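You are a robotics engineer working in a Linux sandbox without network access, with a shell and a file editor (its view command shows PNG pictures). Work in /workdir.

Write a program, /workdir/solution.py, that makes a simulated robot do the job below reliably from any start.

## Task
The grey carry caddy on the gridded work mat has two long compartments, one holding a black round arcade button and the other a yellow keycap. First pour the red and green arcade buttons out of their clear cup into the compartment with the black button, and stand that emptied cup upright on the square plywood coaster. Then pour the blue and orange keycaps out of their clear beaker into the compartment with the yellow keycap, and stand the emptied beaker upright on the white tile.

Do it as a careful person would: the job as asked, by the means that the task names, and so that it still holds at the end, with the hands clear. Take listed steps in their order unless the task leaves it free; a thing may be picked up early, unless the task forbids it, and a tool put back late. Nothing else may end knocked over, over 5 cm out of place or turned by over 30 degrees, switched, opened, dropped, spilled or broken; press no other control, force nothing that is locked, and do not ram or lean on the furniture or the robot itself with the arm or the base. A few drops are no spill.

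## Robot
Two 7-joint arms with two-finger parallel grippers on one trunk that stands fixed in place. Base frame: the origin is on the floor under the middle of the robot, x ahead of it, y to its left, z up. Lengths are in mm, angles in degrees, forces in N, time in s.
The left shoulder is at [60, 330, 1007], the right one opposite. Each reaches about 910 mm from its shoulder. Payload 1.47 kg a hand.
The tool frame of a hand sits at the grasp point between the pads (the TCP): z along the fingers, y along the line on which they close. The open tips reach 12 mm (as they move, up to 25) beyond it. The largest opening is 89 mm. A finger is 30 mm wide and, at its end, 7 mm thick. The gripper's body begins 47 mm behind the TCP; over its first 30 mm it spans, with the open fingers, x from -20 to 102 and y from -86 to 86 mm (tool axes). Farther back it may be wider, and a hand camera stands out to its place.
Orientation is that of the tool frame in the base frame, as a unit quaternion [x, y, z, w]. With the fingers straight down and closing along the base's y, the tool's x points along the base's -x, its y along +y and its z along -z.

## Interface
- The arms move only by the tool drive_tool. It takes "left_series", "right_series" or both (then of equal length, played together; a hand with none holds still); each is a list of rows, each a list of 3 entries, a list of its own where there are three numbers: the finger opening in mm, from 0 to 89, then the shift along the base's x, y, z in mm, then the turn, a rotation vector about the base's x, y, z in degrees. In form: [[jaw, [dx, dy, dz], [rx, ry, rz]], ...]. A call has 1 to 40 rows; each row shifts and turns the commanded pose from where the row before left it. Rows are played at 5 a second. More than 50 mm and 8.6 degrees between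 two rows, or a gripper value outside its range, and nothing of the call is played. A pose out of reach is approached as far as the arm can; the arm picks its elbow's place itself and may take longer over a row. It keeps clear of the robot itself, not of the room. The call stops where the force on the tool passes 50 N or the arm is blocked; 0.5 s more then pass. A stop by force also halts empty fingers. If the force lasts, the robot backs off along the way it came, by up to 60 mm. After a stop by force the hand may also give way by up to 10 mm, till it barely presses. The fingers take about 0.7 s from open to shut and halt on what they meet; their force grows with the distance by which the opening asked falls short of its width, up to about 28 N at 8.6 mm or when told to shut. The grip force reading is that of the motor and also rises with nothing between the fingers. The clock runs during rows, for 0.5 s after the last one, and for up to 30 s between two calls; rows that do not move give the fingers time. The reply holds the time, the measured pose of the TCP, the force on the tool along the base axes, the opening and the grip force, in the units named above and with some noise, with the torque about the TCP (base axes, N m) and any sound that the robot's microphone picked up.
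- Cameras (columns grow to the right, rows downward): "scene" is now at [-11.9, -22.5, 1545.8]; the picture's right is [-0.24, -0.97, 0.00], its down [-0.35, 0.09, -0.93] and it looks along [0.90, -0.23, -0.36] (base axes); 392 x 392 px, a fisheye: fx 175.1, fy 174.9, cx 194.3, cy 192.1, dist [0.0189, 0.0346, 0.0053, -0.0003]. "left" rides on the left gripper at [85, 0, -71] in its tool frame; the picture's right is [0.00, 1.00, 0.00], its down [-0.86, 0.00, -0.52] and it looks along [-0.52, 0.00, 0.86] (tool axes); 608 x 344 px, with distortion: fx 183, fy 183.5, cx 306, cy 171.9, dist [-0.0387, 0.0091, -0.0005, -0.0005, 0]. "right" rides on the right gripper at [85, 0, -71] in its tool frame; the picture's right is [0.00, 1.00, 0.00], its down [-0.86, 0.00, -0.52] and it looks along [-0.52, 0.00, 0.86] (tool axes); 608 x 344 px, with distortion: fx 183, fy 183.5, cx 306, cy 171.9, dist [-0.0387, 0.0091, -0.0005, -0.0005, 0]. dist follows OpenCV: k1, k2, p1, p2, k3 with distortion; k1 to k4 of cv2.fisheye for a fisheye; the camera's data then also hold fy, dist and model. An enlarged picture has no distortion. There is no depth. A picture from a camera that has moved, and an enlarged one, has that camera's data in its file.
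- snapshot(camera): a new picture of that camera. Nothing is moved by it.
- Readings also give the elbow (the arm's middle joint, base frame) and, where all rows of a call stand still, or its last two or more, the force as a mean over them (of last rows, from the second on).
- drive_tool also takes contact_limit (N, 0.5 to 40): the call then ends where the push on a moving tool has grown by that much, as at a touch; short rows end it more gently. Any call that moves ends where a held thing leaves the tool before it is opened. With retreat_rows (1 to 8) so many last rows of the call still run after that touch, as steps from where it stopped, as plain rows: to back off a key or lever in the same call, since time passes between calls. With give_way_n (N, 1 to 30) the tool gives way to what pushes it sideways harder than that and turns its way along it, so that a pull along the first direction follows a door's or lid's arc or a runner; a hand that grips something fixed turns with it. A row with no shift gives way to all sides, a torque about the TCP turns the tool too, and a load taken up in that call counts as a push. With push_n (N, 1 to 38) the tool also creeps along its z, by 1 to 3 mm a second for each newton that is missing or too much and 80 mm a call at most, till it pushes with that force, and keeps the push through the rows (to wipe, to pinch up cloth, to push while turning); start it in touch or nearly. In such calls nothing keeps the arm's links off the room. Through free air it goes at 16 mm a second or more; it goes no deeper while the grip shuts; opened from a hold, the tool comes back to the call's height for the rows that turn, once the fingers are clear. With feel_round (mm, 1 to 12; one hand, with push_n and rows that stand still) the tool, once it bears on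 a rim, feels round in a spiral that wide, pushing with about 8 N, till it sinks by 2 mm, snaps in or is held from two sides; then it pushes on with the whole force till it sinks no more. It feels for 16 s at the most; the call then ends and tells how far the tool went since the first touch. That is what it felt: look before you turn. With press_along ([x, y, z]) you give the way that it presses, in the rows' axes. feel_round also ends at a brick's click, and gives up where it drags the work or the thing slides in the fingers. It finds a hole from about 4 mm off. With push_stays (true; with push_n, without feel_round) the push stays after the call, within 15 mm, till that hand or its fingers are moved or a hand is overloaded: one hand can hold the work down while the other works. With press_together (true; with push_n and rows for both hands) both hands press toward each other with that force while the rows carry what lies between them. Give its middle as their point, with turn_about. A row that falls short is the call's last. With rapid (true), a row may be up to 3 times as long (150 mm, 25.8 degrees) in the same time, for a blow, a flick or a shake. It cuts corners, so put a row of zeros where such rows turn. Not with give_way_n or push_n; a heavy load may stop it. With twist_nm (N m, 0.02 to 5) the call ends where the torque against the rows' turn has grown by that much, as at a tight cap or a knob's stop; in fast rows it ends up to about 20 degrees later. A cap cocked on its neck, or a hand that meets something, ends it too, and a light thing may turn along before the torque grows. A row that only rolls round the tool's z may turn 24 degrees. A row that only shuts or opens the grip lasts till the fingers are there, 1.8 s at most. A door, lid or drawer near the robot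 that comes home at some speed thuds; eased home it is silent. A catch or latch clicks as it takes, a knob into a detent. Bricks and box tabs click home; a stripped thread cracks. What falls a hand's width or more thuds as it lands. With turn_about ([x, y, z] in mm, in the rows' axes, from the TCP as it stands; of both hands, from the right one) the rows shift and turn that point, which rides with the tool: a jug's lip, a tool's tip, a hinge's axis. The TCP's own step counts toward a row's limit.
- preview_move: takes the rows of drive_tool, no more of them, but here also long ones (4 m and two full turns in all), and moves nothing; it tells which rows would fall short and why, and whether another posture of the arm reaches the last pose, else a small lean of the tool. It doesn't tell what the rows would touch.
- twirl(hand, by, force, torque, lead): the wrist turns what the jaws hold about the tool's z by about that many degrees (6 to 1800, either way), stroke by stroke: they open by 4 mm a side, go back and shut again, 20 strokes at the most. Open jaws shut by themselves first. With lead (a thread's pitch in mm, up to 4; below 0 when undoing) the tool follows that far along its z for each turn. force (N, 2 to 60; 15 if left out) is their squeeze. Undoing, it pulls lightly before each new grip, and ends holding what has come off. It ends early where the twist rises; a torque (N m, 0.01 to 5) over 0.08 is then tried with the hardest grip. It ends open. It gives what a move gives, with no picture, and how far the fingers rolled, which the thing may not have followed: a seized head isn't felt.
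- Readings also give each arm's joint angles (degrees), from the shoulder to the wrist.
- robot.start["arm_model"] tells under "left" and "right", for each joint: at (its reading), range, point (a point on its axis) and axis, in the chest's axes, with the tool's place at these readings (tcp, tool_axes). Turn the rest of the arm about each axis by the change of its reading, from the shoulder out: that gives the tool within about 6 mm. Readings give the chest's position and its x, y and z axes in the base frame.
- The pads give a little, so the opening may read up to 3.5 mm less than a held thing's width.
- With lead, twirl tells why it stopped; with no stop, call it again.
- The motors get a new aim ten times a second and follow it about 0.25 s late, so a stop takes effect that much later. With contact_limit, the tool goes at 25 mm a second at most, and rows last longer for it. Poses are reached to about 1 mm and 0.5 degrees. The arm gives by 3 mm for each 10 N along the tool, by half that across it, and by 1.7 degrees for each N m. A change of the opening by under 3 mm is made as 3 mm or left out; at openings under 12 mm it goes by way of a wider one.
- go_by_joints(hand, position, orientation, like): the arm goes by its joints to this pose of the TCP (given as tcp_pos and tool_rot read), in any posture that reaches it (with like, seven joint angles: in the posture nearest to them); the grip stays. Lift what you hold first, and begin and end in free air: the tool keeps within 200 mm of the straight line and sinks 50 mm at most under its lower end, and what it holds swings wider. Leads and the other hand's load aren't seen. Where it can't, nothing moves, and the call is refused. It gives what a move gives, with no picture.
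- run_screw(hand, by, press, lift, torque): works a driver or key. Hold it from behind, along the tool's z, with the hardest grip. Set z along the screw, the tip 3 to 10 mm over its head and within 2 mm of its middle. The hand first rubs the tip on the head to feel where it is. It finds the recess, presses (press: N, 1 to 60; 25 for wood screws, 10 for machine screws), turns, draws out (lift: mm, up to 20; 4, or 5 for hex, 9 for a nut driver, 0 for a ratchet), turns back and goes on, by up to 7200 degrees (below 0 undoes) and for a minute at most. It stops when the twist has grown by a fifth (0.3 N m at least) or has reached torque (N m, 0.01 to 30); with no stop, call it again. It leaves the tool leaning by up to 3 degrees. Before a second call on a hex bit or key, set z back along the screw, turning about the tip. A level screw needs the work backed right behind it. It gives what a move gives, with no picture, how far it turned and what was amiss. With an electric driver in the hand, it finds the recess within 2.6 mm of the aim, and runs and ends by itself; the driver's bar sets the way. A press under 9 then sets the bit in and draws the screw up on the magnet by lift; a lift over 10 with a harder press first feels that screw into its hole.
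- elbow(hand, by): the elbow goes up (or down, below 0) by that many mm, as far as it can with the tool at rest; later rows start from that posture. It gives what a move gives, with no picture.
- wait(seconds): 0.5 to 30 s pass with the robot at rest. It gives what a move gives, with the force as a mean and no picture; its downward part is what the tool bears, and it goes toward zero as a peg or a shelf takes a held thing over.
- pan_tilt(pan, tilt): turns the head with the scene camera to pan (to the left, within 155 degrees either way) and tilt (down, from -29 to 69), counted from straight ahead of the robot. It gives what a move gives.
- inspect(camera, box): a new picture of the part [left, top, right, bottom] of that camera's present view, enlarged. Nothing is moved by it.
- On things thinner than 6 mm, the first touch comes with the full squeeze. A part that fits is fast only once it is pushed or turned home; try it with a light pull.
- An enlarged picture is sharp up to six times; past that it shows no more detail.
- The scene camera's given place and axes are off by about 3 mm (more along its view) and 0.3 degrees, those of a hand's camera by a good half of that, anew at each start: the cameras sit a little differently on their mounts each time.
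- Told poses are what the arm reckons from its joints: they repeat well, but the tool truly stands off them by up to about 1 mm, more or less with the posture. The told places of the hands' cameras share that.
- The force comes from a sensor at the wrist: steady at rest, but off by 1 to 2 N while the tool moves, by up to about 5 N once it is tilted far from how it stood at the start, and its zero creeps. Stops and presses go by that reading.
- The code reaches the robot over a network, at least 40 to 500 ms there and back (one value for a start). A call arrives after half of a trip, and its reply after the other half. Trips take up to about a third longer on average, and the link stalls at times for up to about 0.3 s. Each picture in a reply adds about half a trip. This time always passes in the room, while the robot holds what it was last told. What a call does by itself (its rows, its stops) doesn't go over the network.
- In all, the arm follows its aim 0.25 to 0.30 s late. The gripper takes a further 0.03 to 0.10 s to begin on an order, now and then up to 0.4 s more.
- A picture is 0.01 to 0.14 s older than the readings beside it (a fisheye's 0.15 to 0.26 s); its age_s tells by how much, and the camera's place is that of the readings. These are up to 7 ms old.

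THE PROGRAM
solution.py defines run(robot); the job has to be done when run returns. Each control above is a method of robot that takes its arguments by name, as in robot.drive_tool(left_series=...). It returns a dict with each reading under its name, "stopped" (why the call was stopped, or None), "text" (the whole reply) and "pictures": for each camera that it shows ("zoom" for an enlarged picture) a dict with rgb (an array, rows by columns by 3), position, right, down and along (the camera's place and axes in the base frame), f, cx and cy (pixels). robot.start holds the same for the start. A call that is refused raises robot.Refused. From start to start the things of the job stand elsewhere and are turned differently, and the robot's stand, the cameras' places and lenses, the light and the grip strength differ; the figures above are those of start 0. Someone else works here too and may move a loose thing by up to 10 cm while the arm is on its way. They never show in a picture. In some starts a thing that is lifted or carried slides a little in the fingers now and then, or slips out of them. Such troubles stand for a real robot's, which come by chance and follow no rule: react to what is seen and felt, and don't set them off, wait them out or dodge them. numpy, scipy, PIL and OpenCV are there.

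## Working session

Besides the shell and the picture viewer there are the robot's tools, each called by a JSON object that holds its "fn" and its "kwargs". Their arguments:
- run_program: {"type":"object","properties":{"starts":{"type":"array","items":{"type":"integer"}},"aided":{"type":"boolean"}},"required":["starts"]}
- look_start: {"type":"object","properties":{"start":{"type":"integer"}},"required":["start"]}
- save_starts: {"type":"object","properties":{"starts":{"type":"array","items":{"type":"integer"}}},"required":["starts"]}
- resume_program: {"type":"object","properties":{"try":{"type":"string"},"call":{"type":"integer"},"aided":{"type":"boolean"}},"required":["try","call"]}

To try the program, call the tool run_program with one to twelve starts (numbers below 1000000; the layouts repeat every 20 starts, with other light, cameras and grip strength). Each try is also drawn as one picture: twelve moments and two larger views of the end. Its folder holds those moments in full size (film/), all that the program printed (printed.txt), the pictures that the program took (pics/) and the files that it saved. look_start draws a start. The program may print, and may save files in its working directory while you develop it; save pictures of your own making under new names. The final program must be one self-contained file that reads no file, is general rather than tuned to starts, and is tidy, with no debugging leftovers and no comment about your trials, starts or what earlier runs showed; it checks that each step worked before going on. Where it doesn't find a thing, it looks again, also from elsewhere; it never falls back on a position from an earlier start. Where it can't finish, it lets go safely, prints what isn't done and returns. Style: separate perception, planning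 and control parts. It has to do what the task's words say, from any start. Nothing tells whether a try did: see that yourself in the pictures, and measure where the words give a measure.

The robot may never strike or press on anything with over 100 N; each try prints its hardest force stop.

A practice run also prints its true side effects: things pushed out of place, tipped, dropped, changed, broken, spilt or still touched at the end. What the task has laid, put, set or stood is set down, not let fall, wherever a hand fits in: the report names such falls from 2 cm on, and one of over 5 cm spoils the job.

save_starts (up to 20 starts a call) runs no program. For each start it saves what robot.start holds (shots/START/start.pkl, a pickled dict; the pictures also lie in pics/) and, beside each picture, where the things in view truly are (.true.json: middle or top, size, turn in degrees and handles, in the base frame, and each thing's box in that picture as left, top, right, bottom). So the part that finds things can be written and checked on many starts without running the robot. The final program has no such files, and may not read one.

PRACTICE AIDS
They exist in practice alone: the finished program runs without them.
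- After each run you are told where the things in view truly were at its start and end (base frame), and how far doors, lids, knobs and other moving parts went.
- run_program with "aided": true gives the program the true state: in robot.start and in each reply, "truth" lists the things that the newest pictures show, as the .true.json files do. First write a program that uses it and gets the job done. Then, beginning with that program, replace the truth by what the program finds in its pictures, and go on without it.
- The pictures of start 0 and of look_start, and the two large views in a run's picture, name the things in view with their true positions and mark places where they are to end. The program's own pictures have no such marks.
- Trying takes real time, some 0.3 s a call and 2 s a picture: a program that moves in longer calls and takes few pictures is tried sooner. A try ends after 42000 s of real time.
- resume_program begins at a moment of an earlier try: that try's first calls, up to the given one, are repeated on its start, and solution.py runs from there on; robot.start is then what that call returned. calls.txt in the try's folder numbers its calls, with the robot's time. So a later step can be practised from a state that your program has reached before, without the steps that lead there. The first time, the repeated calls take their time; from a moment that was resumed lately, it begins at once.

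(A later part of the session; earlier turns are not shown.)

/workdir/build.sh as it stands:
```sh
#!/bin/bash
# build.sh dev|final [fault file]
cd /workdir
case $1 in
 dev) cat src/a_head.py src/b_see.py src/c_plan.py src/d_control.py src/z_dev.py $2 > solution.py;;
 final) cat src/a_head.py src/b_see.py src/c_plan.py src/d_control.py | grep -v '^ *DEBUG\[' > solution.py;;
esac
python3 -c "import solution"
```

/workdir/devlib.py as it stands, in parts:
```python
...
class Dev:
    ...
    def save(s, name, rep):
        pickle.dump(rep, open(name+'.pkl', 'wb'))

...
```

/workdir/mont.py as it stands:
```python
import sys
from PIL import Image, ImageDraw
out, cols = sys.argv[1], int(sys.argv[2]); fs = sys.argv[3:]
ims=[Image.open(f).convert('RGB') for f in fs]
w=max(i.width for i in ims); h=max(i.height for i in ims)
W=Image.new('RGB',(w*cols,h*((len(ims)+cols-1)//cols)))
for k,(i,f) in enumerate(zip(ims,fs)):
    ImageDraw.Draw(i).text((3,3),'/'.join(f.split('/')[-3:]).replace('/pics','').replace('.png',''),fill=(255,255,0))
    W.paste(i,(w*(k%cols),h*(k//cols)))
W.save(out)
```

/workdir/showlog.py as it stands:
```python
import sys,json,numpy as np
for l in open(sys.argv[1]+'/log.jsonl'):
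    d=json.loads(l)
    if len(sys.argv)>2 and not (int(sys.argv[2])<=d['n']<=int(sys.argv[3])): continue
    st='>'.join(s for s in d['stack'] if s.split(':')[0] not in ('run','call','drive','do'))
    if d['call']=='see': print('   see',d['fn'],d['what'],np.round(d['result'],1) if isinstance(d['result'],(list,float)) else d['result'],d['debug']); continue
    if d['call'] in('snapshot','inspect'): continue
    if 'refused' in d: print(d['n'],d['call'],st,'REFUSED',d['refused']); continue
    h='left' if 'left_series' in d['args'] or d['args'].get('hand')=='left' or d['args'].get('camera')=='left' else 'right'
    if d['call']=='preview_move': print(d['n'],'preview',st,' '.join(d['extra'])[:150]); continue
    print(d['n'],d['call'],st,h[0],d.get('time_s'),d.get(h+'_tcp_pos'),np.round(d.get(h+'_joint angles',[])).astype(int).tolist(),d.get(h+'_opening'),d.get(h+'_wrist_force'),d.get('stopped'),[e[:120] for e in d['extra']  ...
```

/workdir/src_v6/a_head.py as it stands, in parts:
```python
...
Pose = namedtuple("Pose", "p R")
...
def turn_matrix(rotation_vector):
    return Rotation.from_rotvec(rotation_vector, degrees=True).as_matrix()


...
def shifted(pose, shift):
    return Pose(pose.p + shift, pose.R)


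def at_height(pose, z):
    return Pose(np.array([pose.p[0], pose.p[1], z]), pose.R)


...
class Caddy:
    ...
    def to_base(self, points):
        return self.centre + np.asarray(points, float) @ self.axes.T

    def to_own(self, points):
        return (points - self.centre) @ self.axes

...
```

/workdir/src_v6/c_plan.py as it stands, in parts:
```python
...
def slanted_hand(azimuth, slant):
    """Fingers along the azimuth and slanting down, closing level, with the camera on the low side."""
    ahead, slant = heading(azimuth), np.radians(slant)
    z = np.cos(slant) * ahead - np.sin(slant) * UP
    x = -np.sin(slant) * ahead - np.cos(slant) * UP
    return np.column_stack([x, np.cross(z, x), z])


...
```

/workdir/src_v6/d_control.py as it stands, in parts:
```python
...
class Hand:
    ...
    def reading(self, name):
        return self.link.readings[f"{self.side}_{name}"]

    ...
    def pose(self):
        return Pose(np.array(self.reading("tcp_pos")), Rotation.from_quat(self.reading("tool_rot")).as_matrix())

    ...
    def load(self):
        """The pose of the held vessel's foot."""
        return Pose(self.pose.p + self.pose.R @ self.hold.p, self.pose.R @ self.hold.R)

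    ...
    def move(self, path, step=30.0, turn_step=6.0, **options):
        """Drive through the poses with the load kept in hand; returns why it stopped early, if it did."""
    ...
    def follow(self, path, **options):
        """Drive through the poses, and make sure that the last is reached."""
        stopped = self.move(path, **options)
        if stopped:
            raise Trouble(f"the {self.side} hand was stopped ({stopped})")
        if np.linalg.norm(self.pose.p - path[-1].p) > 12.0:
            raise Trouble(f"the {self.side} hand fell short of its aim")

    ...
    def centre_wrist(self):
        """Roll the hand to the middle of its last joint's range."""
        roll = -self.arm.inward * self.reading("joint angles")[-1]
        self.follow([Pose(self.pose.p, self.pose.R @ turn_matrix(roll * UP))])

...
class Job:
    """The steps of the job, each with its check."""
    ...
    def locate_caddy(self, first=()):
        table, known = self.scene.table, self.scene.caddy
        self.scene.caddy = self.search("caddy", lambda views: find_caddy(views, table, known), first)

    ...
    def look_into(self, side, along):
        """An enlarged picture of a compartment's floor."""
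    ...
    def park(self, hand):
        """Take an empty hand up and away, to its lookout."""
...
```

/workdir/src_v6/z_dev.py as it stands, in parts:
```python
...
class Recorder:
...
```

{"fn": "run_program", "kwargs": {"starts": [127,128,129,130,131,132,133,134]}}

```text
start 127: the program ran to its end; ended at 250 s after 129 calls; force stops 0; side effects: none; picture: runs/040_start127/film.png
truly, at the start (base frame, mm): empty measuring cup middle [655.0, -404.0, 856.0], turned -90.0 degrees; caddy top [700.0, -183.0, 817.0], turned 0.0 degrees; arcade button middle [655.0, -391.0, 827.0], turned -90.0 degrees; arcade button middle [655.0, -417.0, 827.0], turned -90.0 degrees; plywood coaster middle [681.0, -511.0, 815.0], turned 0.0 degrees; lab beaker middle [668.0, 136.0, 860.0], turned 0.0 degrees; caddy top [700.0, -66.0, 817.0], turned 0.0 degrees; transfer tile middle [539.0, 174.0, 816.0], turned 79.0 degrees
truly, at the end (base frame, mm): empty measuring cup middle [683.0, -511.0, 861.0], turned -111.0 degrees; caddy top [700.0, -183.0, 817.0], turned 0.0 degrees; arcade button middle [668.0, -142.0, 827.0], turned 90.0 degrees; arcade button middle [551.0, -161.0, 827.0], turned -178.0 degrees; plywood coaster middle [681.0, -511.0, 815.0], turned 0.0 degrees; lab beaker middle [537.0, 174.0, 867.0], turned 6.0 degrees; caddy top [700.0, -66.0, 817.0], turned 0.0 degrees; keycap middle [574.0, -37.0, 822.0], turned 18.0 degrees; keycap middle [640.0, -28.0, 826.0], turned -121.0 degrees; transfer tile middle [539.0, 174.0, 816.0], turned 79.0 degrees
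truly, parts that move: wide cabinet first drawer slides from 0 (shut) to 317 (open) mm: 0 at the start, 0 to 0 on the way, 0 at the end; end cabinet first drawer slides from 0 (shut) to 383 (open) mm: 0 at the start, 0 to 0 on the way, 0 at the end; middle cabinet first drawer slides from 0 (shut) to 383 (open) mm: 0 at the start, 0 to 0 on the way, 0 at the end

start 128: the program ran to its end; ended at 280 s after 129 calls; force stops 0; side effects: none; picture: runs/040_start128/film.png
truly, at the start (base frame, mm): empty measuring cup middle [655.0, -225.0, 856.0], turned -90.0 degrees; caddy top [700.0, -4.0, 817.0], turned 0.0 degrees; arcade button middle [655.0, -212.0, 827.0], turned -90.0 degrees; arcade button middle [655.0, -238.0, 827.0], turned -90.0 degrees; plywood coaster middle [550.0, -178.0, 815.0], turned -91.0 degrees; lab beaker middle [668.0, 315.0, 860.0], turned 0.0 degrees; caddy top [700.0, 113.0, 817.0], turned 0.0 degrees; transfer tile middle [550.0, 462.0, 816.0], turned -55.0 degrees
truly, at the end (base frame, mm): empty measuring cup middle [551.0, -176.0, 861.0], turned -77.0 degrees; caddy top [700.0, -4.0, 817.0], turned 0.0 degrees; arcade button middle [564.0, -1.0, 827.0], turned -102.0 degrees; plywood coaster middle [550.0, -178.0, 815.0], turned -91.0 degrees; lab beaker middle [548.0, 462.0, 867.0], turned 30.0 degrees; caddy top [700.0, 113.0, 817.0], turned 0.0 degrees; keycap middle [633.0, 94.0, 822.0], turned 110.0 degrees; keycap middle [585.0, 74.0, 827.0], turned 41.0 degrees; transfer tile middle [550.0, 462.0, 816.0], turned -55.0 degrees
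truly, parts that move: wide cabinet first drawer slides from 0 (shut) to 317 (open) mm: 0 at the start, 0 to 0 on the way, 0 at the end; middle cabinet first drawer slides from 0 (shut) to 383 (open) mm: 0 at the start, 0 to 0 on the way, 0 at the end; middle cabinet second drawer slides from 0 (shut) to 383 (open) mm: -0 at the start, -0 to -0 on the way, -0 at the end

start 129: the program ran to its end; ended at 280 s after 129 calls; force stops 0; side effects: none; picture: runs/040_start129/film.png
truly, at the start (base frame, mm): empty measuring cup middle [705.0, -276.0, 856.0], turned -90.0 degrees; caddy top [750.0, -55.0, 817.0], turned 0.0 degrees; arcade button middle [705.0, -263.0, 827.0], turned -90.0 degrees; arcade button middle [705.0, -289.0, 827.0], turned -90.0 degrees; plywood coaster middle [576.0, -388.0, 815.0], turned 160.0 degrees; lab beaker middle [718.0, 264.0, 860.0], turned 0.0 degrees; caddy top [750.0, 62.0, 817.0], turned 0.0 degrees; transfer tile middle [570.0, 273.0, 816.0], turned 1.0 degrees
truly, at the end (base frame, mm): empty measuring cup middle [579.0, -388.0, 861.0], turned -110.0 degrees; caddy top [750.0, -55.0, 817.0], turned 0.0 degrees; arcade button middle [691.0, -28.0, 827.0], turned -11.0 degrees; arcade button middle [714.0, -21.0, 827.0], turned -11.0 degrees; plywood coaster middle [576.0, -388.0, 815.0], turned 160.0 degrees; lab beaker middle [568.0, 272.0, 867.0], turned 1.0 degrees; caddy top [750.0, 62.0, 817.0], turned 0.0 degrees; keycap middle [653.0, 72.0, 822.0], turned -145.0 degrees; keycap middle [618.0, 62.0, 822.0], turned 47.0 degrees; transfer tile middle [570.0, 273.0, 816.0], turned 1.0 degrees
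truly, parts that move: wide cabinet first drawer slides from 0 (shut) to 317 (open) mm: 0 at the start, 0 to 0 on the way, 0 at the end; middle cabinet first drawer slides from 0 (shut) to 383 (open) mm: 0 at the start, 0 to 0 on the way, 0 at the end; middle cabinet second drawer slides from 0 (shut) to 383 (open) mm: -0 at the start, -0 to -0 on the way, -0 at the end

start 130: the program ran to its end; ended at 298 s after 137 calls; force stops 0; side effects: measuring cup tipped; picture: runs/040_start130/film.png
truly, at the start (base frame, mm): empty measuring cup middle [655.0, -347.0, 856.0], turned -90.0 degrees; caddy top [700.0, -126.0, 817.0], turned 0.0 degrees; arcade button middle [655.0, -334.0, 827.0], turned -90.0 degrees; arcade button middle [655.0, -360.0, 827.0], turned -90.0 degrees; plywood coaster middle [521.0, -449.0, 815.0], turned 30.0 degrees; lab beaker middle [668.0, 193.0, 860.0], turned 0.0 degrees; caddy top [700.0, -9.0, 817.0], turned 0.0 degrees; transfer tile middle [569.0, 356.0, 816.0], turned 5.0 degrees
truly, at the end (base frame, mm): empty measuring cup middle [603.0, -149.0, 862.0], turned -83.0 degrees; caddy top [700.0, -126.0, 817.0], turned 0.0 degrees; arcade button middle [558.0, -123.0, 827.0], turned -117.0 degrees; arcade button middle [579.0, -130.0, 827.0], turned -41.0 degrees; plywood coaster middle [521.0, -449.0, 815.0], turned 30.0 degrees; lab beaker middle [668.0, 193.0, 860.0], turned 0.0 degrees; caddy top [700.0, -9.0, 817.0], turned 0.0 degrees; transfer tile middle [569.0, 356.0, 816.0], turned 5.0 degrees
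truly, parts that move: wide cabinet first drawer slides from 0 (shut) to 317 (open) mm: 0 at the start, 0 to 0 on the way, 0 at the end
Trying again, because the cup is no longer between the fingers.
Giving up, because the cup is seen neither on the bench nor standing in its compartment.
Not done: standing the cup on the coaster.
Not done: pouring the beaker into the compartment with the yellow piece.
Not done: standing the beaker on the tile.

start 131: the program ran to its end; ended at 286 s after 129 calls; force stops 0; side effects: none; picture: runs/040_start131/film.png
truly, at the start (base frame, mm): empty measuring cup middle [705.0, -459.0, 856.0], turned -90.0 degrees; caddy top [750.0, -238.0, 817.0], turned 0.0 degrees; arcade button middle [705.0, -446.0, 827.0], turned -90.0 degrees; arcade button middle [705.0, -472.0, 827.0], turned -90.0 degrees; plywood coaster middle [595.0, -553.0, 815.0], turned -116.0 degrees; lab beaker middle [718.0, 81.0, 860.0], turned 0.0 degrees; caddy top [750.0, -121.0, 817.0], turned 0.0 degrees; transfer tile middle [698.0, 243.0, 816.0], turned 67.0 degrees
truly, at the end (base frame, mm): empty measuring cup middle [596.0, -554.0, 861.0], turned -91.0 degrees; caddy top [750.0, -238.0, 817.0], turned 0.0 degrees; arcade button middle [654.0, -208.0, 827.0], turned 154.0 degrees; arcade button middle [611.0, -277.0, 827.0], turned -28.0 degrees; plywood coaster middle [595.0, -553.0, 815.0], turned -116.0 degrees; lab beaker middle [696.0, 243.0, 867.0], turned 11.0 degrees; caddy top [750.0, -121.0, 817.0], turned 0.0 degrees; keycap middle [643.0, -156.0, 822.0], turned 15.0 degrees; keycap middle [661.0, -92.0, 826.0], turned 66.0 degrees; transfer tile middle [698.0, 243.0, 816.0], turned 67.0 degrees
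truly, parts that move: end cabinet first drawer slides from 0 (shut) to 383 (open) mm: 0 at the start, 0 to 0 on the way, 0 at the end; wide cabinet first drawer slides from 0 (shut) to 317 (open) mm: 0 at the start, 0 to 0 on the way, 0 at the end; middle cabinet first drawer slides from 0 (shut) to 383 (open) mm: 0 at the start, 0 to 0 on the way, 0 at the end; middle cabinet second drawer slides from 0 (shut) to 383 (open) mm: -0 at the start, -0 to -0 on the way, -0 at the end

start 132: the program ran to its end; ended at 374 s after 176 calls; force stops 0; side effects: none; picture: runs/040_start132/film.png
truly, at the start (base frame, mm): empty measuring cup middle [655.0, -330.0, 856.0], turned -90.0 degrees; caddy top [700.0, -109.0, 817.0], turned 0.0 degrees; arcade button middle [655.0, -317.0, 827.0], turned -90.0 degrees; arcade button middle [655.0, -343.0, 827.0], turned -90.0 degrees; plywood coaster middle [693.0, -452.0, 815.0], turned -33.0 degrees; lab beaker middle [668.0, 210.0, 860.0], turned 0.0 degrees; caddy top [700.0, 8.0, 817.0], turned 0.0 degrees; transfer tile middle [684.0, 343.0, 816.0], turned -34.0 degrees
truly, at the end (base frame, mm): empty measuring cup middle [695.0, -452.0, 861.0], turned -104.0 degrees; caddy top [700.0, -109.0, 817.0], turned 0.0 degrees; arcade button middle [651.0, -89.0, 827.0], turned 128.0 degrees; arcade button middle [597.0, -111.0, 827.0], turned -126.0 degrees; plywood coaster middle [693.0, -452.0, 815.0], turned -33.0 degrees; lab beaker middle [684.0, 342.0, 867.0], turned 20.0 degrees; caddy top [700.0, 8.0, 817.0], turned 0.0 degrees; keycap middle [628.0, -20.0, 822.0], turned -66.0 degrees; keycap middle [605.0, 3.0, 826.0], turned 94.0 degrees; transfer tile middle [684.0, 343.0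, 816.0], turned -34.0 degrees
truly, parts that move: wide cabinet first drawer slides from 0 (shut) to 317 (open) mm: 0 at the start, 0 to 0 on the way, 0 at the end; end cabinet first drawer slides from 0 (shut) to 383 (open) mm: 0 at the start, 0 to 0 on the way, 0 at the end; middle cabinet first drawer slides from 0 (shut) to 383 (open) mm: 0 at the start, 0 to 0 on the way, 0 at the end; middle cabinet second drawer slides from 0 (shut) to 383 (open) mm: -0 at the start, -0 to -0 on the way, -0 at the end
Trying again, because the cup is no longer between the fingers.

start 133: the program ran to its end; ended at 288 s after 129 calls; force stops 0; side effects: none; picture: runs/040_start133/film.png
truly, at the start (base frame, mm): empty measuring cup middle [697.0, -280.0, 856.0], turned -90.0 degrees; caddy top [742.0, -59.0, 817.0], turned 0.0 degrees; arcade button middle [697.0, -267.0, 827.0], turned -90.0 degrees; arcade button middle [697.0, -293.0, 827.0], turned -90.0 degrees; plywood coaster middle [563.0, -426.0, 815.0], turned 16.0 degrees; lab beaker middle [710.0, 260.0, 860.0], turned 0.0 degrees; caddy top [742.0, 58.0, 817.0], turned 0.0 degrees; transfer tile middle [725.0, 455.0, 816.0], turned 38.0 degrees
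truly, at the end (base frame, mm): empty measuring cup middle [563.0, -427.0, 861.0], turned -117.0 degrees; caddy top [742.0, -59.0, 817.0], turned 0.0 degrees; arcade button middle [669.0, -78.0, 827.0], turned 167.0 degrees; plywood coaster middle [563.0, -426.0, 815.0], turned 16.0 degrees; lab beaker middle [722.0, 454.0, 867.0], turned 16.0 degrees; caddy top [742.0, 58.0, 817.0], turned 0.0 degrees; keycap middle [642.0, 48.0, 822.0], turned -35.0 degrees; keycap middle [615.0, 31.0, 826.0], turned 88.0 degrees; transfer tile middle [725.0, 455.0, 816.0], turned 38.0 degrees
truly, parts that move: wide cabinet first drawer slides from 0 (shut) to 317 (open) mm: 0 at the start, 0 to 0 on the way, 0 at the end; middle cabinet first drawer slides from 0 (shut) to 383 (open) mm: 0 at the start, 0 to 0 on the way, 0 at the end; middle cabinet second drawer slides from 0 (shut) to 383 (open) mm: -0 at the start, -0 to -0 on the way, -0 at the end

start 134: the program ran to its end; ended at 326 s after 177 calls; force stops 0; side effects: none; picture: runs/040_start134/film.png
truly, at the start (base frame, mm): empty measuring cup middle [655.0, -463.0, 856.0], turned -90.0 degrees; caddy top [700.0, -242.0, 817.0], turned 0.0 degrees; arcade button middle [655.0, -450.0, 827.0], turned -90.0 degrees; arcade button middle [655.0, -476.0, 827.0], turned -90.0 degrees; plywood coaster middle [528.0, -465.0, 815.0], turned 158.0 degrees; lab beaker middle [668.0, 77.0, 860.0], turned 0.0 degrees; caddy top [700.0, -125.0, 817.0], turned 0.0 degrees; transfer tile middle [565.0, 153.0, 816.0], turned 91.0 degrees
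truly, at the end (base frame, mm): empty measuring cup middle [529.0, -465.0, 861.0], turned -73.0 degrees; caddy top [700.0, -242.0, 817.0], turned 0.0 degrees; arcade button middle [594.0, -212.0, 827.0], turned -147.0 degrees; arcade button middle [625.0, -271.0, 827.0], turned -148.0 degrees; plywood coaster middle [528.0, -465.0, 815.0], turned 158.0 degrees; lab beaker middle [563.0, 154.0, 867.0], turned 5.0 degrees; caddy top [700.0, -125.0, 817.0], turned 0.0 degrees; keycap middle [612.0, -124.0, 826.0], turned 64.0 degrees; keycap middle [566.0, -136.0, 822.0], turned 144.0 degrees; transfer tile middle [565.0, 153.0, 816.0], turned 91.0 degrees; carry caddy middle [700.0, -183.0, 918.0], turned 0.0 degrees
truly, parts that move: end cabinet first drawer slides from 0 (shut) to 383 (open) mm: 0 at the start, 0 to 0 on the way, 0 at the end; wide cabinet first drawer slides from 0 (shut) to 317 (open) mm: 0 at the start, 0 to 0 on the way, 0 at the end; middle cabinet first drawer slides from 0 (shut) to 383 (open) mm: 0 at the start, 0 to 0 on the way, 0 at the end
Trying again, because the beaker has slid too far in the fingers.
```

```bash
cd /workdir && sed -n 38,75p runs/040_start130/calls.txt | tr '\n' ';'; echo; python3 - <<'E'
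from PIL import Image, ImageDraw
import glob
fs=[]
for s in (128,133):
    z=sorted(glob.glob(f'runs/040_start{s}/pics/*zoom.png')); print(s,[f[-12:-9] for f in z]); fs+=[z[3],z[-1]]
z=sorted(glob.glob('runs/040_start130/pics/*zoom.png')); print([f[-12:-9] for f in z]); fs+=z[3:7]
z=sorted(glob.glob('runs/040_start132/pics/*zoom.png')); print([f[-12:-9] for f in z]); fs+=z[2:6]
W=Image.new('RGB',(4*400,3*300))
for k,f in enumerate(fs):
    im=Image.open(f).convert('RGB'); s=min(400/im.width,300/im.height); im=im.resize((int(im.width*s),int(im.height*s)),Image.LANCZOS)
    ImageDraw.Draw(im).text((3,3),f[5:-9],fill=(255,255,0)); W.paste(im,((k%4)*400,(k//4)*300))
W.save('view/a.png')
E
```

```text
38 84.7 s drive_tool;39 85.9 s wait;40 86.1 s snapshot;41 88.7 s pan_tilt;42 89.9 s wait;43 90.1 s inspect;44 90.4 s snapshot;45 104.4 s drive_tool;46 105.7 s drive_tool;47 107.4 s wait;48 114.4 s drive_tool;49 115.6 s wait;50 115.8 s snapshot;51 118.4 s preview_move;52 120.1 s drive_tool;53 121.8 s drive_tool;54 123.8 s drive_tool;55 124.7 s drive_tool;56 126.5 s go_by_joints;57 127.6 s pan_tilt;58 128.8 s wait;59 129.1 s inspect;60 129.3 s snapshot;61 129.7 s snapshot;62 135.0 s preview_move;63 138.1 s drive_tool;64 139.3 s wait;65 139.5 s snapshot;66 139.8 s inspect;67 140.3 s preview_move;68 141.8 s drive_tool;69 143.0 s wait;70 143.2 s snapshot;71 143.6 s inspect;72 144.3 s preview_move;73 149.3 s drive_tool;74 150.4 s wait;75 150.6 s snapshot;
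128 ['020', '046', '055', '085', '111', '119', '147']
133 ['020', '047', '056', '086', '112', '120', '148']
['019', '045', '054', '074', '082', '087', '093', '098', '104', '109', '115', '120', '126', '131', '137', '142', '150', '158']
['020', '047', '057', '077', '085', '091', '096', '102', '141', '166', '174', '201']
```

View /workdir/view/a.png

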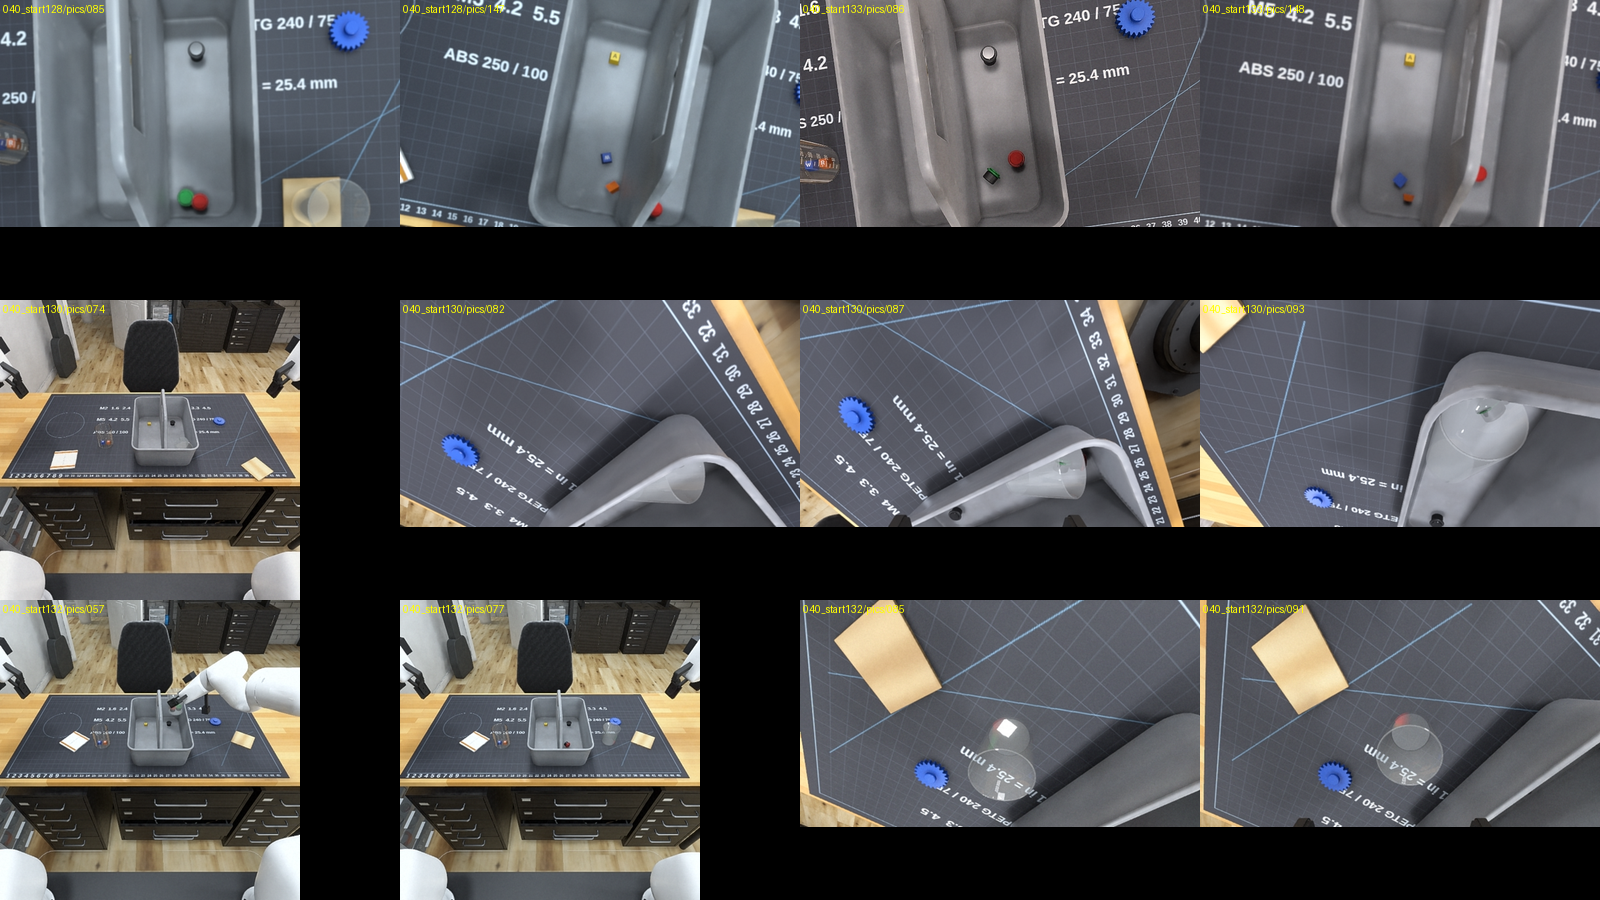

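View /workdir/runs/040_start130/film.png

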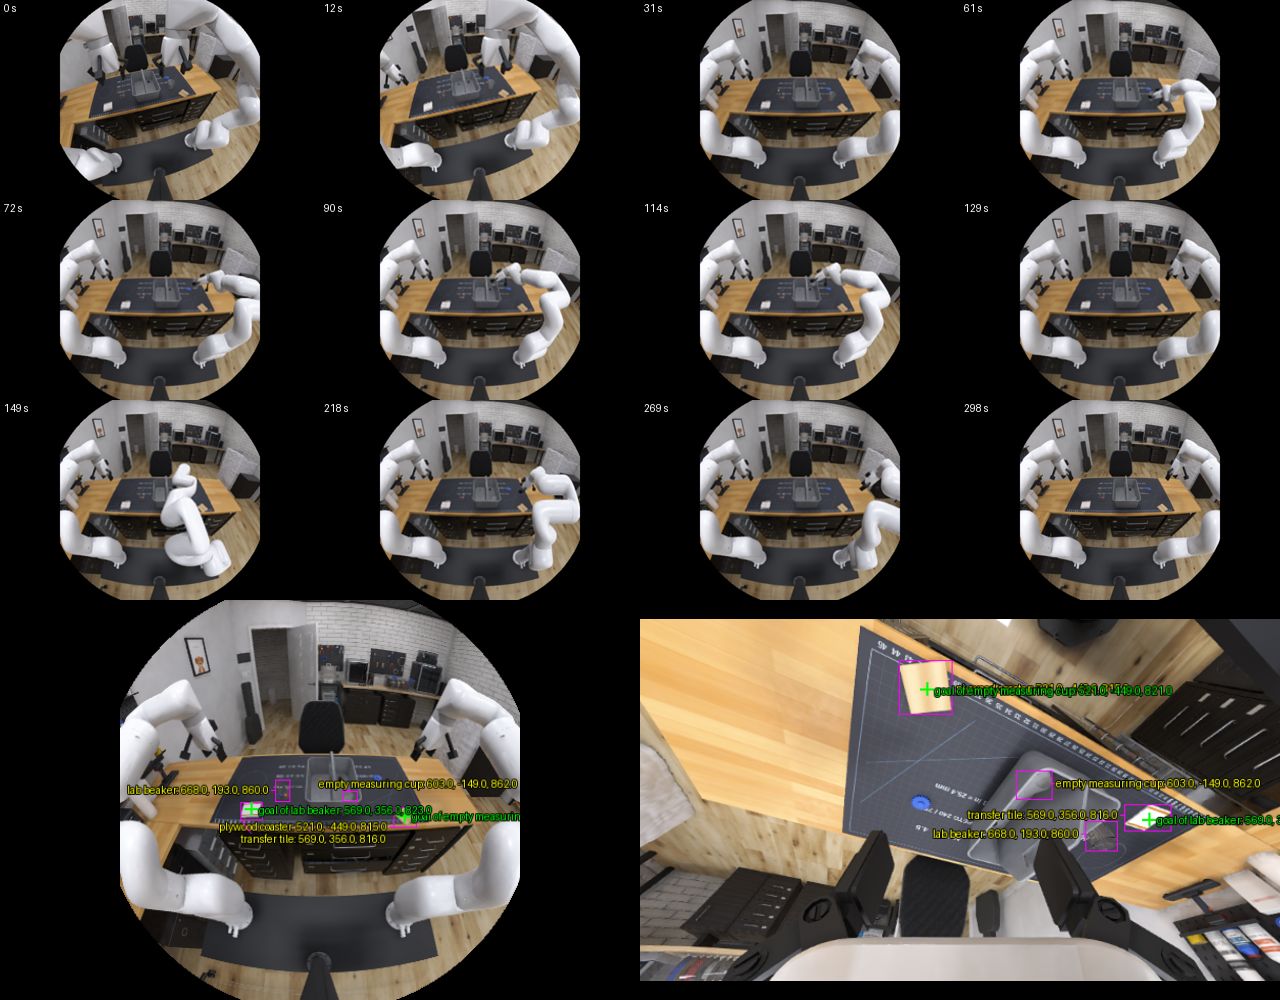

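```bash
cd /workdir && python3 - <<'E'
import json,glob,os
for r in sorted(glob.glob('runs/03[0167]_*')+glob.glob('runs/026_start102')):
    if not os.path.exists(r+'/log.jsonl'): continue
    out=[]
    for l in open(r+'/log.jsonl'):
        d=json.loads(l)
        st='>'.join(s.split(':')[0] for s in d['stack'])
        if d['call']=='drive_tool' and 'right_series' in d['args'] and any(k in st for k in('grip','carry','tip','hover_over')):
            out.append(f"{d['right_opening']}/{d['right_finger_force']:.0f}"+('!' if d['stopped'] else ''))
    print(r[5:],' '.join(out[:9]))
E
```

```text
026_start102 74.9/27 73.8/26 73.8/27 73.5/27 73.5/27 73.5/27 58.1/0! 72.8/27 73.8/27
031_start0 74.8/28 74.8/28 74.8/28 74.8/27 74.8/27 74.8/27 74.8/28 74.8/28
031_start11 74.5/28 74.5/28 74.5/28 74.5/28 74.5/28 74.5/28 74.5/27 74.5/28
031_start13 73.9/28 73.9/28 73.9/28 73.9/27 73.9/28 73.9/28 73.9/28 73.9/28
031_start18 74.4/28 74.4/28 74.4/28 74.4/28 74.4/28 74.4/27 74.0/28 74.0/28
031_start2 74.8/20 74.8/20 74.8/20 73.9/20 73.9/20 73.3/20 72.0/20 72.0/20
031_start21 73.2/26 72.0/26 72.0/26 71.2/27 71.2/26 71.2/26 58.0/0! 73.5/26 73.5/26
031_start5 74.4/22 74.4/20 74.4/21 74.4/21 73.6/21 73.6/21 73.6/21 73.6/21
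031_start6 73.6/27 73.6/27 73.6/27 73.6/27 73.6/27 58.0/0!
031_start8 73.6/28 73.6/28 73.6/28 73.6/28 73.6/28 73.6/28 73.6/28 73.6/28
031_start95 73.2/28 73.2/27 73.2/28 73.6/28 73.6/27 73.6/27 73.6/27 73.6/27
037_start106 73.5/28 73.5/28 73.5/28 73.5/28 73.5/28 73.5/28 72.4/28 72.4/28
037_start110 73.1/28 73.1/28 73.1/28 73.1/28 73.1/28 73.1/28 73.1/28 73.1/28
037_start4 75.2/28 75.2/28 75.2/27 75.2/28 75.2/28 75.2/28 75.2/28 75.2/28
037_start94 74.1/28 74.1/28 74.1/28 73.5/28 73.5/28 72.5/28 58.0/0!
```

```bash
cd /workdir && sed -n 36,47p runs/033_start14/calls.txt | tr '\n' ';'; cat > src/fault_r.py <<'E'

def run(robot):
    global REC
    REC = Recorder(robot)
    job = Job(REC); sc = job.scene
    sc.table = 811.0
    try:
        job.locate_caddy()
        caddy, side, hand = sc.caddy, -1, job.hands[1]
        print('caddy', caddy.centre, caddy.yaw)
        for along in (-120.0, -10.0, -65.0):
            job.look_into(side, along)
        hand.centre_wrist()
        R0 = slanted_hand(caddy.yaw + 90.0, 90.0)
        print('camera way', R0[:, 0].round(2))
        for y, lean, slant in ((78, 0, 0), (62, 0, 0), (52, 0, 0), (78, -8, 0), (62, 0, 12), (62, 8, 0)):
            R = turn_matrix((0, slant, 0)) @ turn_matrix((lean, 0, 0)) @ R0
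            top = Pose(caddy.to_base((45.0, side * y, 70.0)) - 70 * R[:, 2], R)
            if hand.pose.p[2] > 1100: hand.follow([at_height(top, 1060.0)])
            hand.follow([top])
            stopped = hand.move([shifted(top, 100 * R[:, 2])], step=2.5, contact_limit=3.0)
            print(y, lean, slant, caddy.to_own(hand.pose.p).round(1), bool(stopped), hand.reading('wrist_force'), hand.reading('torque'))
            hand.follow([top], step=15.0)
        job.park(hand)
    except Trouble as t: print('gave up', t)
    finally: REC.log.close()
E
./build.sh dev src/fault_r.py
```

```text
36 114.6 s snapshot;37 117.9 s drive_tool;38 119.6 s drive_tool;39 122.2 s drive_tool;40 123.3 s drive_tool;41 125.3 s go_by_joints;42 126.7 s pan_tilt;43 127.1 s inspect;44 127.8 s snapshot;45 128.4 s snapshot;46 134.5 s preview_move;47 138.1 s drive_tool;
```

{"fn": "resume_program", "kwargs": {"try": "033_start14", "call": 41}}

```text
start 14: the program ran to its end; ended at 186 s after 28 calls; force stops 0; side effects: measuring cup tipped; picture: runs/041_start14/film.png
truly, at the start (base frame, mm): empty measuring cup middle [655.0, -463.0, 856.0], turned -90.0 degrees; caddy top [700.0, -242.0, 817.0], turned 0.0 degrees; arcade button middle [655.0, -450.0, 827.0], turned -90.0 degrees; arcade button middle [655.0, -476.0, 827.0], turned -90.0 degrees; plywood coaster middle [528.0, -465.0, 815.0], turned 158.0 degrees; lab beaker middle [668.0, 77.0, 860.0], turned 0.0 degrees; caddy top [700.0, -125.0, 817.0], turned 0.0 degrees; transfer tile middle [565.0, 153.0, 816.0], turned 91.0 degrees
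truly, at the end (base frame, mm): empty measuring cup middle [636.0, -263.0, 850.0], turned -95.0 degrees; caddy top [700.0, -242.0, 817.0], turned 0.0 degrees; arcade button middle [554.0, -212.0, 827.0], turned -144.0 degrees; arcade button middle [555.0, -266.0, 827.0], turned 87.0 degrees; plywood coaster middle [528.0, -465.0, 815.0], turned 158.0 degrees; lab beaker middle [668.0, 77.0, 860.0], turned 0.0 degrees; caddy top [700.0, -125.0, 817.0], turned 0.0 degrees; transfer tile middle [565.0, 153.0, 816.0], turned 91.0 degrees; carry caddy middle [700.0, -183.0, 918.0], turned 0.0 degrees; arcade button middle [800.0, -242.0, 827.0], turned -90.0 degrees; gridded work mat middle [785.0, -118.0, 811.0], turned -90.0 degrees; printed gear middle [825.0, -483.0, 821.0], turned -90.0 degrees
truly, parts that move: end cabinet first drawer slides from 0 (shut) to 383 (open) mm: 0 at the start, 0 to 0 on the way, 0 at the end; wide cabinet first drawer slides from 0 (shut) to 317 (open) mm: 0 at the start, 0 to 0 on the way, 0 at the end
caddy [ 704. -184.  811.] 0.0
camera way [-0. -1. -0.]
gave up the right hand fell short of its aim
```

```bash
cd /workdir && python3 showlog.py runs/041_start14 | tail -4 | cut -c1-260; python3 - <<'E'
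import json
L=[json.loads(l) for l in open('/workdir/runs/041_start14/log.jsonl')]
print(L[-1].get('extra'), L[-1].get('right_joint angles'))
E
python3 mont.py view/a.png 2 $(ls runs/041_start14/pics/*zoom.png | tail -3)
```

```text
25 drive_tool look_into:1120>park:1161>move:985 r 173.2 [593.7, -228.9, 1141.5] [5, -3, 10, 99, -11, 64, 41] 88.8 [0.3, 0.4, -0.2] None []
26 go_by_joints look_into:1120>park:1163>go_by_joints:1013 r 176.4 [500.0, -380.6, 1202.0] [-11, -9, 1, 90, 6, 91, 146] 88.8 [-0.2, 0.4, 0.2] None []
27 drive_tool centre_wrist:1020>follow:994>move:985 r 182.4 [500.2, -380.5, 1201.8] [-1, -9, -8, 90, 5, 90, 1] 88.8 [0.1, 0.6, -0.4] None []
28 drive_tool follow:994>move:985 r 186.0 [705.1, -281.8, 1085.1] [6, 49, -5, 26, 4, 104, 79] 88.8 [-0.1, 0.3, 0.5] None ['right hand out of reach, approached as far as the arm can: row 12 (row 12: the arm is stretched; short by 10.0 mm and 3.']
['right hand out of reach, approached as far as the arm can: row 12 (row 12: the arm is stretched; short by 10.0 mm and 3.0 degrees)'] [5.8, 48.6, -5.4, 25.6, 3.9, 104.0, 79.3]
```

View /workdir/view/a.png

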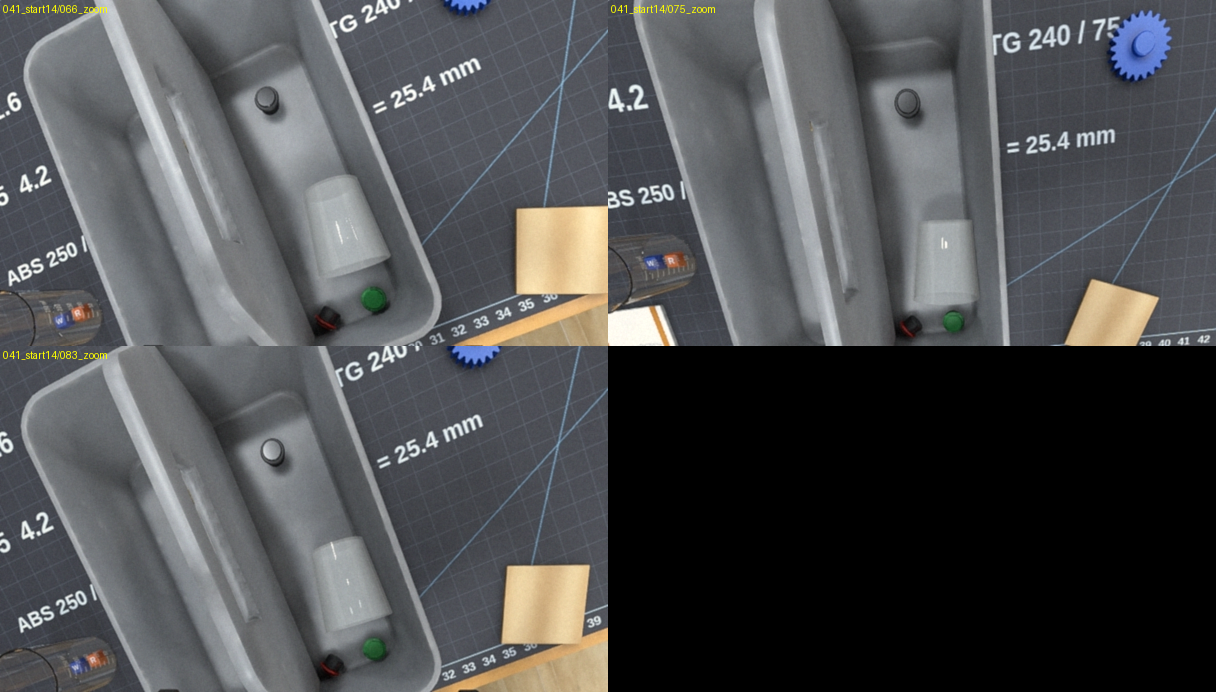

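```bash
cd /workdir && python3 - <<'E'
s=open('src/fault_r.py').read()
s=s.replace("""        for along in (-120.0, -10.0, -65.0):
            job.look_into(side, along)
""","")
s=s.replace("if hand.pose.p[2] > 1100: hand.follow([at_height(top, 1060.0)])","if hand.pose.p[2] > 1100: hand.follow([Pose(caddy.to_base((-100.0, side * 90.0, 200.0)), R), Pose(caddy.to_base((0.0, side * 85.0, 165.0)), R)])")
s=s.replace("(45.0, side * y, 70.0)","(40.0, side * y, 70.0)")
s=s.replace("        job.park(hand)\n","        hand.follow([Pose(caddy.to_base((-40.0, side * 90.0, 180.0)), R0)])\n")
open('src/fault_r.py','w').write(s)
E
./build.sh dev src/fault_r.py
```

```text
(no output)
```

{"fn": "resume_program", "kwargs": {"try": "033_start14", "call": 41}}

```text
start 14: the program ran to its end; ended at 185 s after 22 calls; force stops 0; side effects: measuring cup tipped; picture: runs/042_start14/film.png
truly, at the start (base frame, mm): empty measuring cup middle [655.0, -463.0, 856.0], turned -90.0 degrees; caddy top [700.0, -242.0, 817.0], turned 0.0 degrees; arcade button middle [655.0, -450.0, 827.0], turned -90.0 degrees; arcade button middle [655.0, -476.0, 827.0], turned -90.0 degrees; plywood coaster middle [528.0, -465.0, 815.0], turned 158.0 degrees; lab beaker middle [668.0, 77.0, 860.0], turned 0.0 degrees; caddy top [700.0, -125.0, 817.0], turned 0.0 degrees; transfer tile middle [565.0, 153.0, 816.0], turned 91.0 degrees
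truly, at the end (base frame, mm): empty measuring cup middle [636.0, -263.0, 850.0], turned -95.0 degrees; caddy top [700.0, -242.0, 817.0], turned 0.0 degrees; arcade button middle [554.0, -212.0, 827.0], turned -144.0 degrees; arcade button middle [555.0, -266.0, 827.0], turned 87.0 degrees; plywood coaster middle [528.0, -465.0, 815.0], turned 158.0 degrees; lab beaker middle [668.0, 77.0, 860.0], turned 0.0 degrees; caddy top [700.0, -125.0, 817.0], turned 0.0 degrees; transfer tile middle [565.0, 153.0, 816.0], turned 91.0 degrees; carry caddy middle [700.0, -183.0, 918.0], turned 0.0 degrees; arcade button middle [800.0, -242.0, 827.0], turned -90.0 degrees; keycap middle [800.0, -125.0, 822.0], turned -90.0 degrees; gridded work mat middle [785.0, -118.0, 811.0], turned -90.0 degrees; printed gear middle [825.0, -483.0, 821.0], turned -90.0 degrees; wide cabinet first drawer middle [684.0, -210.0, 543.0], slid to 0.0 (shut 0.0, open 317.0)
truly, parts that move: wide cabinet first drawer slides from 0 (shut) to 317 (open) mm: 0 at the start, 0 to 0 on the way, 0 at the end
caddy [ 704. -184.  811.] 0.0
camera way [-0. -1. -0.]
78 0 0 [ 40.5 -78.4  38.3] False [0.0, 0.5, 0.3] [-0.08, 0.01, 0.01]
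62 0 0 [ 40.6 -61.9  42.3] False [-0.1, 0.6, 0.6] [-0.1, -0.01, 0.01]
52 0 0 [ 40.2 -51.5 130.2] True [0.4, 0.6, 0.6] [-0.1, 0.05, 0.0]
78 -8 0 [ 40.1 -68.4 138.5] True [0.2, 0.5, 0.4] [-0.05, 0.05, 0.0]
gave up the right hand fell short of its aim
```

```bash
cd /workdir && python3 - <<'E'
import json
for l in open('runs/042_start14/log.jsonl'):
    d=json.loads(l)
    if d['call']=='drive_tool': print(d['n'],d['right_tcp_pos'],[round(a) for a in d['right_joint angles']],d['right_wrist_force'],str(d['stopped'])[:130],str(d['extra'])[:200])
E
ls runs/042_start14/film; python3 - <<'E'
import json,glob
t=json.load(open(glob.glob('/workdir/shots/*/pics/*scene*.true.json')[0] if glob.glob('/workdir/shots/*/pics/*scene*.true.json') else glob.glob('/workdir/shots/*/*.true.json')[0]))
for u in (t if isinstance(t,list) else t.get('things',t)): print(u)
E
```

```text
6 [500.5, -380.4, 1201.7] [-2, -9, -6, 91, 4, 90, 1] [-0.2, 0.0, 0.1] None []
7 [703.3, -268.5, 975.8] [4, 37, 2, 63, -1, 80, 96] [-0.1, 0.3, 0.0] None []
8 [744.1, -262.5, 952.0] [5, 52, 1, 41, -1, 86, 96] [-0.1, 0.3, -0.4] None []
9 [744.4, -262.4, 851.4] [5, 52, 1, 58, -1, 70, 96] [-0.3, 0.6, 0.1] None []
10 [744.5, -262.4, 849.3] [5, 52, 1, 58, -1, 69, 96] [0.0, 0.5, 0.3] None []
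11 [743.1, -262.1, 950.0] [6, 52, 0, 43, 0, 85, 96] [-0.6, 0.4, -0.3] None []
12 [744.5, -245.2, 951.4] [7, 54, 1, 39, 0, 87, 97] [0.0, 1.0, 0.4] None []
13 [744.5, -245.8, 855.2] [7, 53, 0, 57, 0, 70, 97] [0.1, 0.5, 0.2] None []
14 [744.6, -245.9, 853.3] [7, 53, 0, 57, 0, 70, 97] [-0.1, 0.6, 0.6] None []
15 [743.8, -245.6, 950.7] [7, 53, 0, 40, 0, 86, 97] [-0.1, 0.0, 0.3] None []
16 [744.0, -236.7, 951.1] [8, 54, 0, 39, 0, 87, 98] [0.2, 0.5, 0.1] None []
17 [744.2, -235.5, 941.2] [8, 53, 0, 42, 0, 85, 98] [0.4, 0.6, 0.6] stopped in row 7 (right hand): the force on the tool changed by as much as was asked; the commanded pose now lies on the row's lin []
18 [743.6, -236.7, 950.3] [8, 55, 0, 37, 0, 88, 98] [-0.5, 1.2, -0.1] None []
19 [744.1, -251.7, 950.9] [10, 56, -4, 36, -4, 90, 98] [0.0, 0.4, 0.6] None []
20 [744.1, -252.4, 949.5] [11, 56, -4, 36, -4, 89, 98] [0.2, 0.5, 0.4] stopped in row 3 (right hand): the force on the tool changed by as much as was asked; the commanded pose now lies on the row's lin []
21 [744.4, -251.7, 950.3] [11, 58, -4, 31, -5, 92, 98] [0.4, 0.6, -0.3] None []
22 [744.8, -252.6, 949.8] [10, 62, -3, 25, -5, 95, 98] [0.2, 0.7, 0.5] None ['right hand out of reach, approached as far as the arm can: row 1 (row 1: the arm is stretched; short by 5.0 mm and 4.0 degrees)']
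00_123s.png
01_130s.png
02_130s.png
03_142s.png
04_142s.png
05_157s.png
06_157s.png
07_171s.png
08_171s.png
09_181s.png
10_181s.png
11_185s.png
{'name': 'empty measuring cup', 'centre': [653.0, -230.0, 856.0], 'size': [76.0, 74.0, 85.0], 'yaw': -90.0, 'tilt': 0, 'foot_top_z': [813.0, 898.0], 'box': [211, 236, 225, 256]}
{'name': 'caddy', 'top': [698.0, -9.0, 817.0], 'size': [316.0, 99.0], 'yaw': 0.0}
{'name': 'arcade button', 'centre': [653.0, -217.0, 827.0], 'size': [22.0, 22.0, 20.0], 'yaw': -90.0, 'tilt': 0, 'foot_top_z': [817.0, 837.0]}
{'name': 'arcade button', 'centre': [653.0, -243.0, 827.0], 'size': [22.0, 22.0, 20.0], 'yaw': -90.0, 'tilt': 0, 'foot_top_z': [817.0, 837.0]}
{'name': 'plywood coaster', 'centre': [531.0, -299.0, 815.0], 'size': [90.0, 90.0, 5.0], 'yaw': -72.0, 'tilt': 0, 'foot_top_z': [813.0, 818.0], 'box': [223, 257, 249, 277]}
{'name': 'lab beaker', 'centre': [666.0, 310.0, 860.0], 'size': [75.0, 71.0, 95.0], 'yaw': 0.0, 'tilt': 0, 'foot_top_z': [813.0, 908.0], 'box': [110, 240, 128, 262]}
{'name': 'caddy', 'top': [698.0, 108.0, 817.0], 'size': [316.0, 99.0], 'yaw': 0.0}
{'name': 'transfer tile', 'centre': [588.0, 446.0, 816.0], 'size': [100.0, 100.0, 7.0], 'yaw': 132.0, 'tilt': 0, 'foot_top_z': [813.0, 820.0], 'box': [83, 256, 109, 281]}
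```

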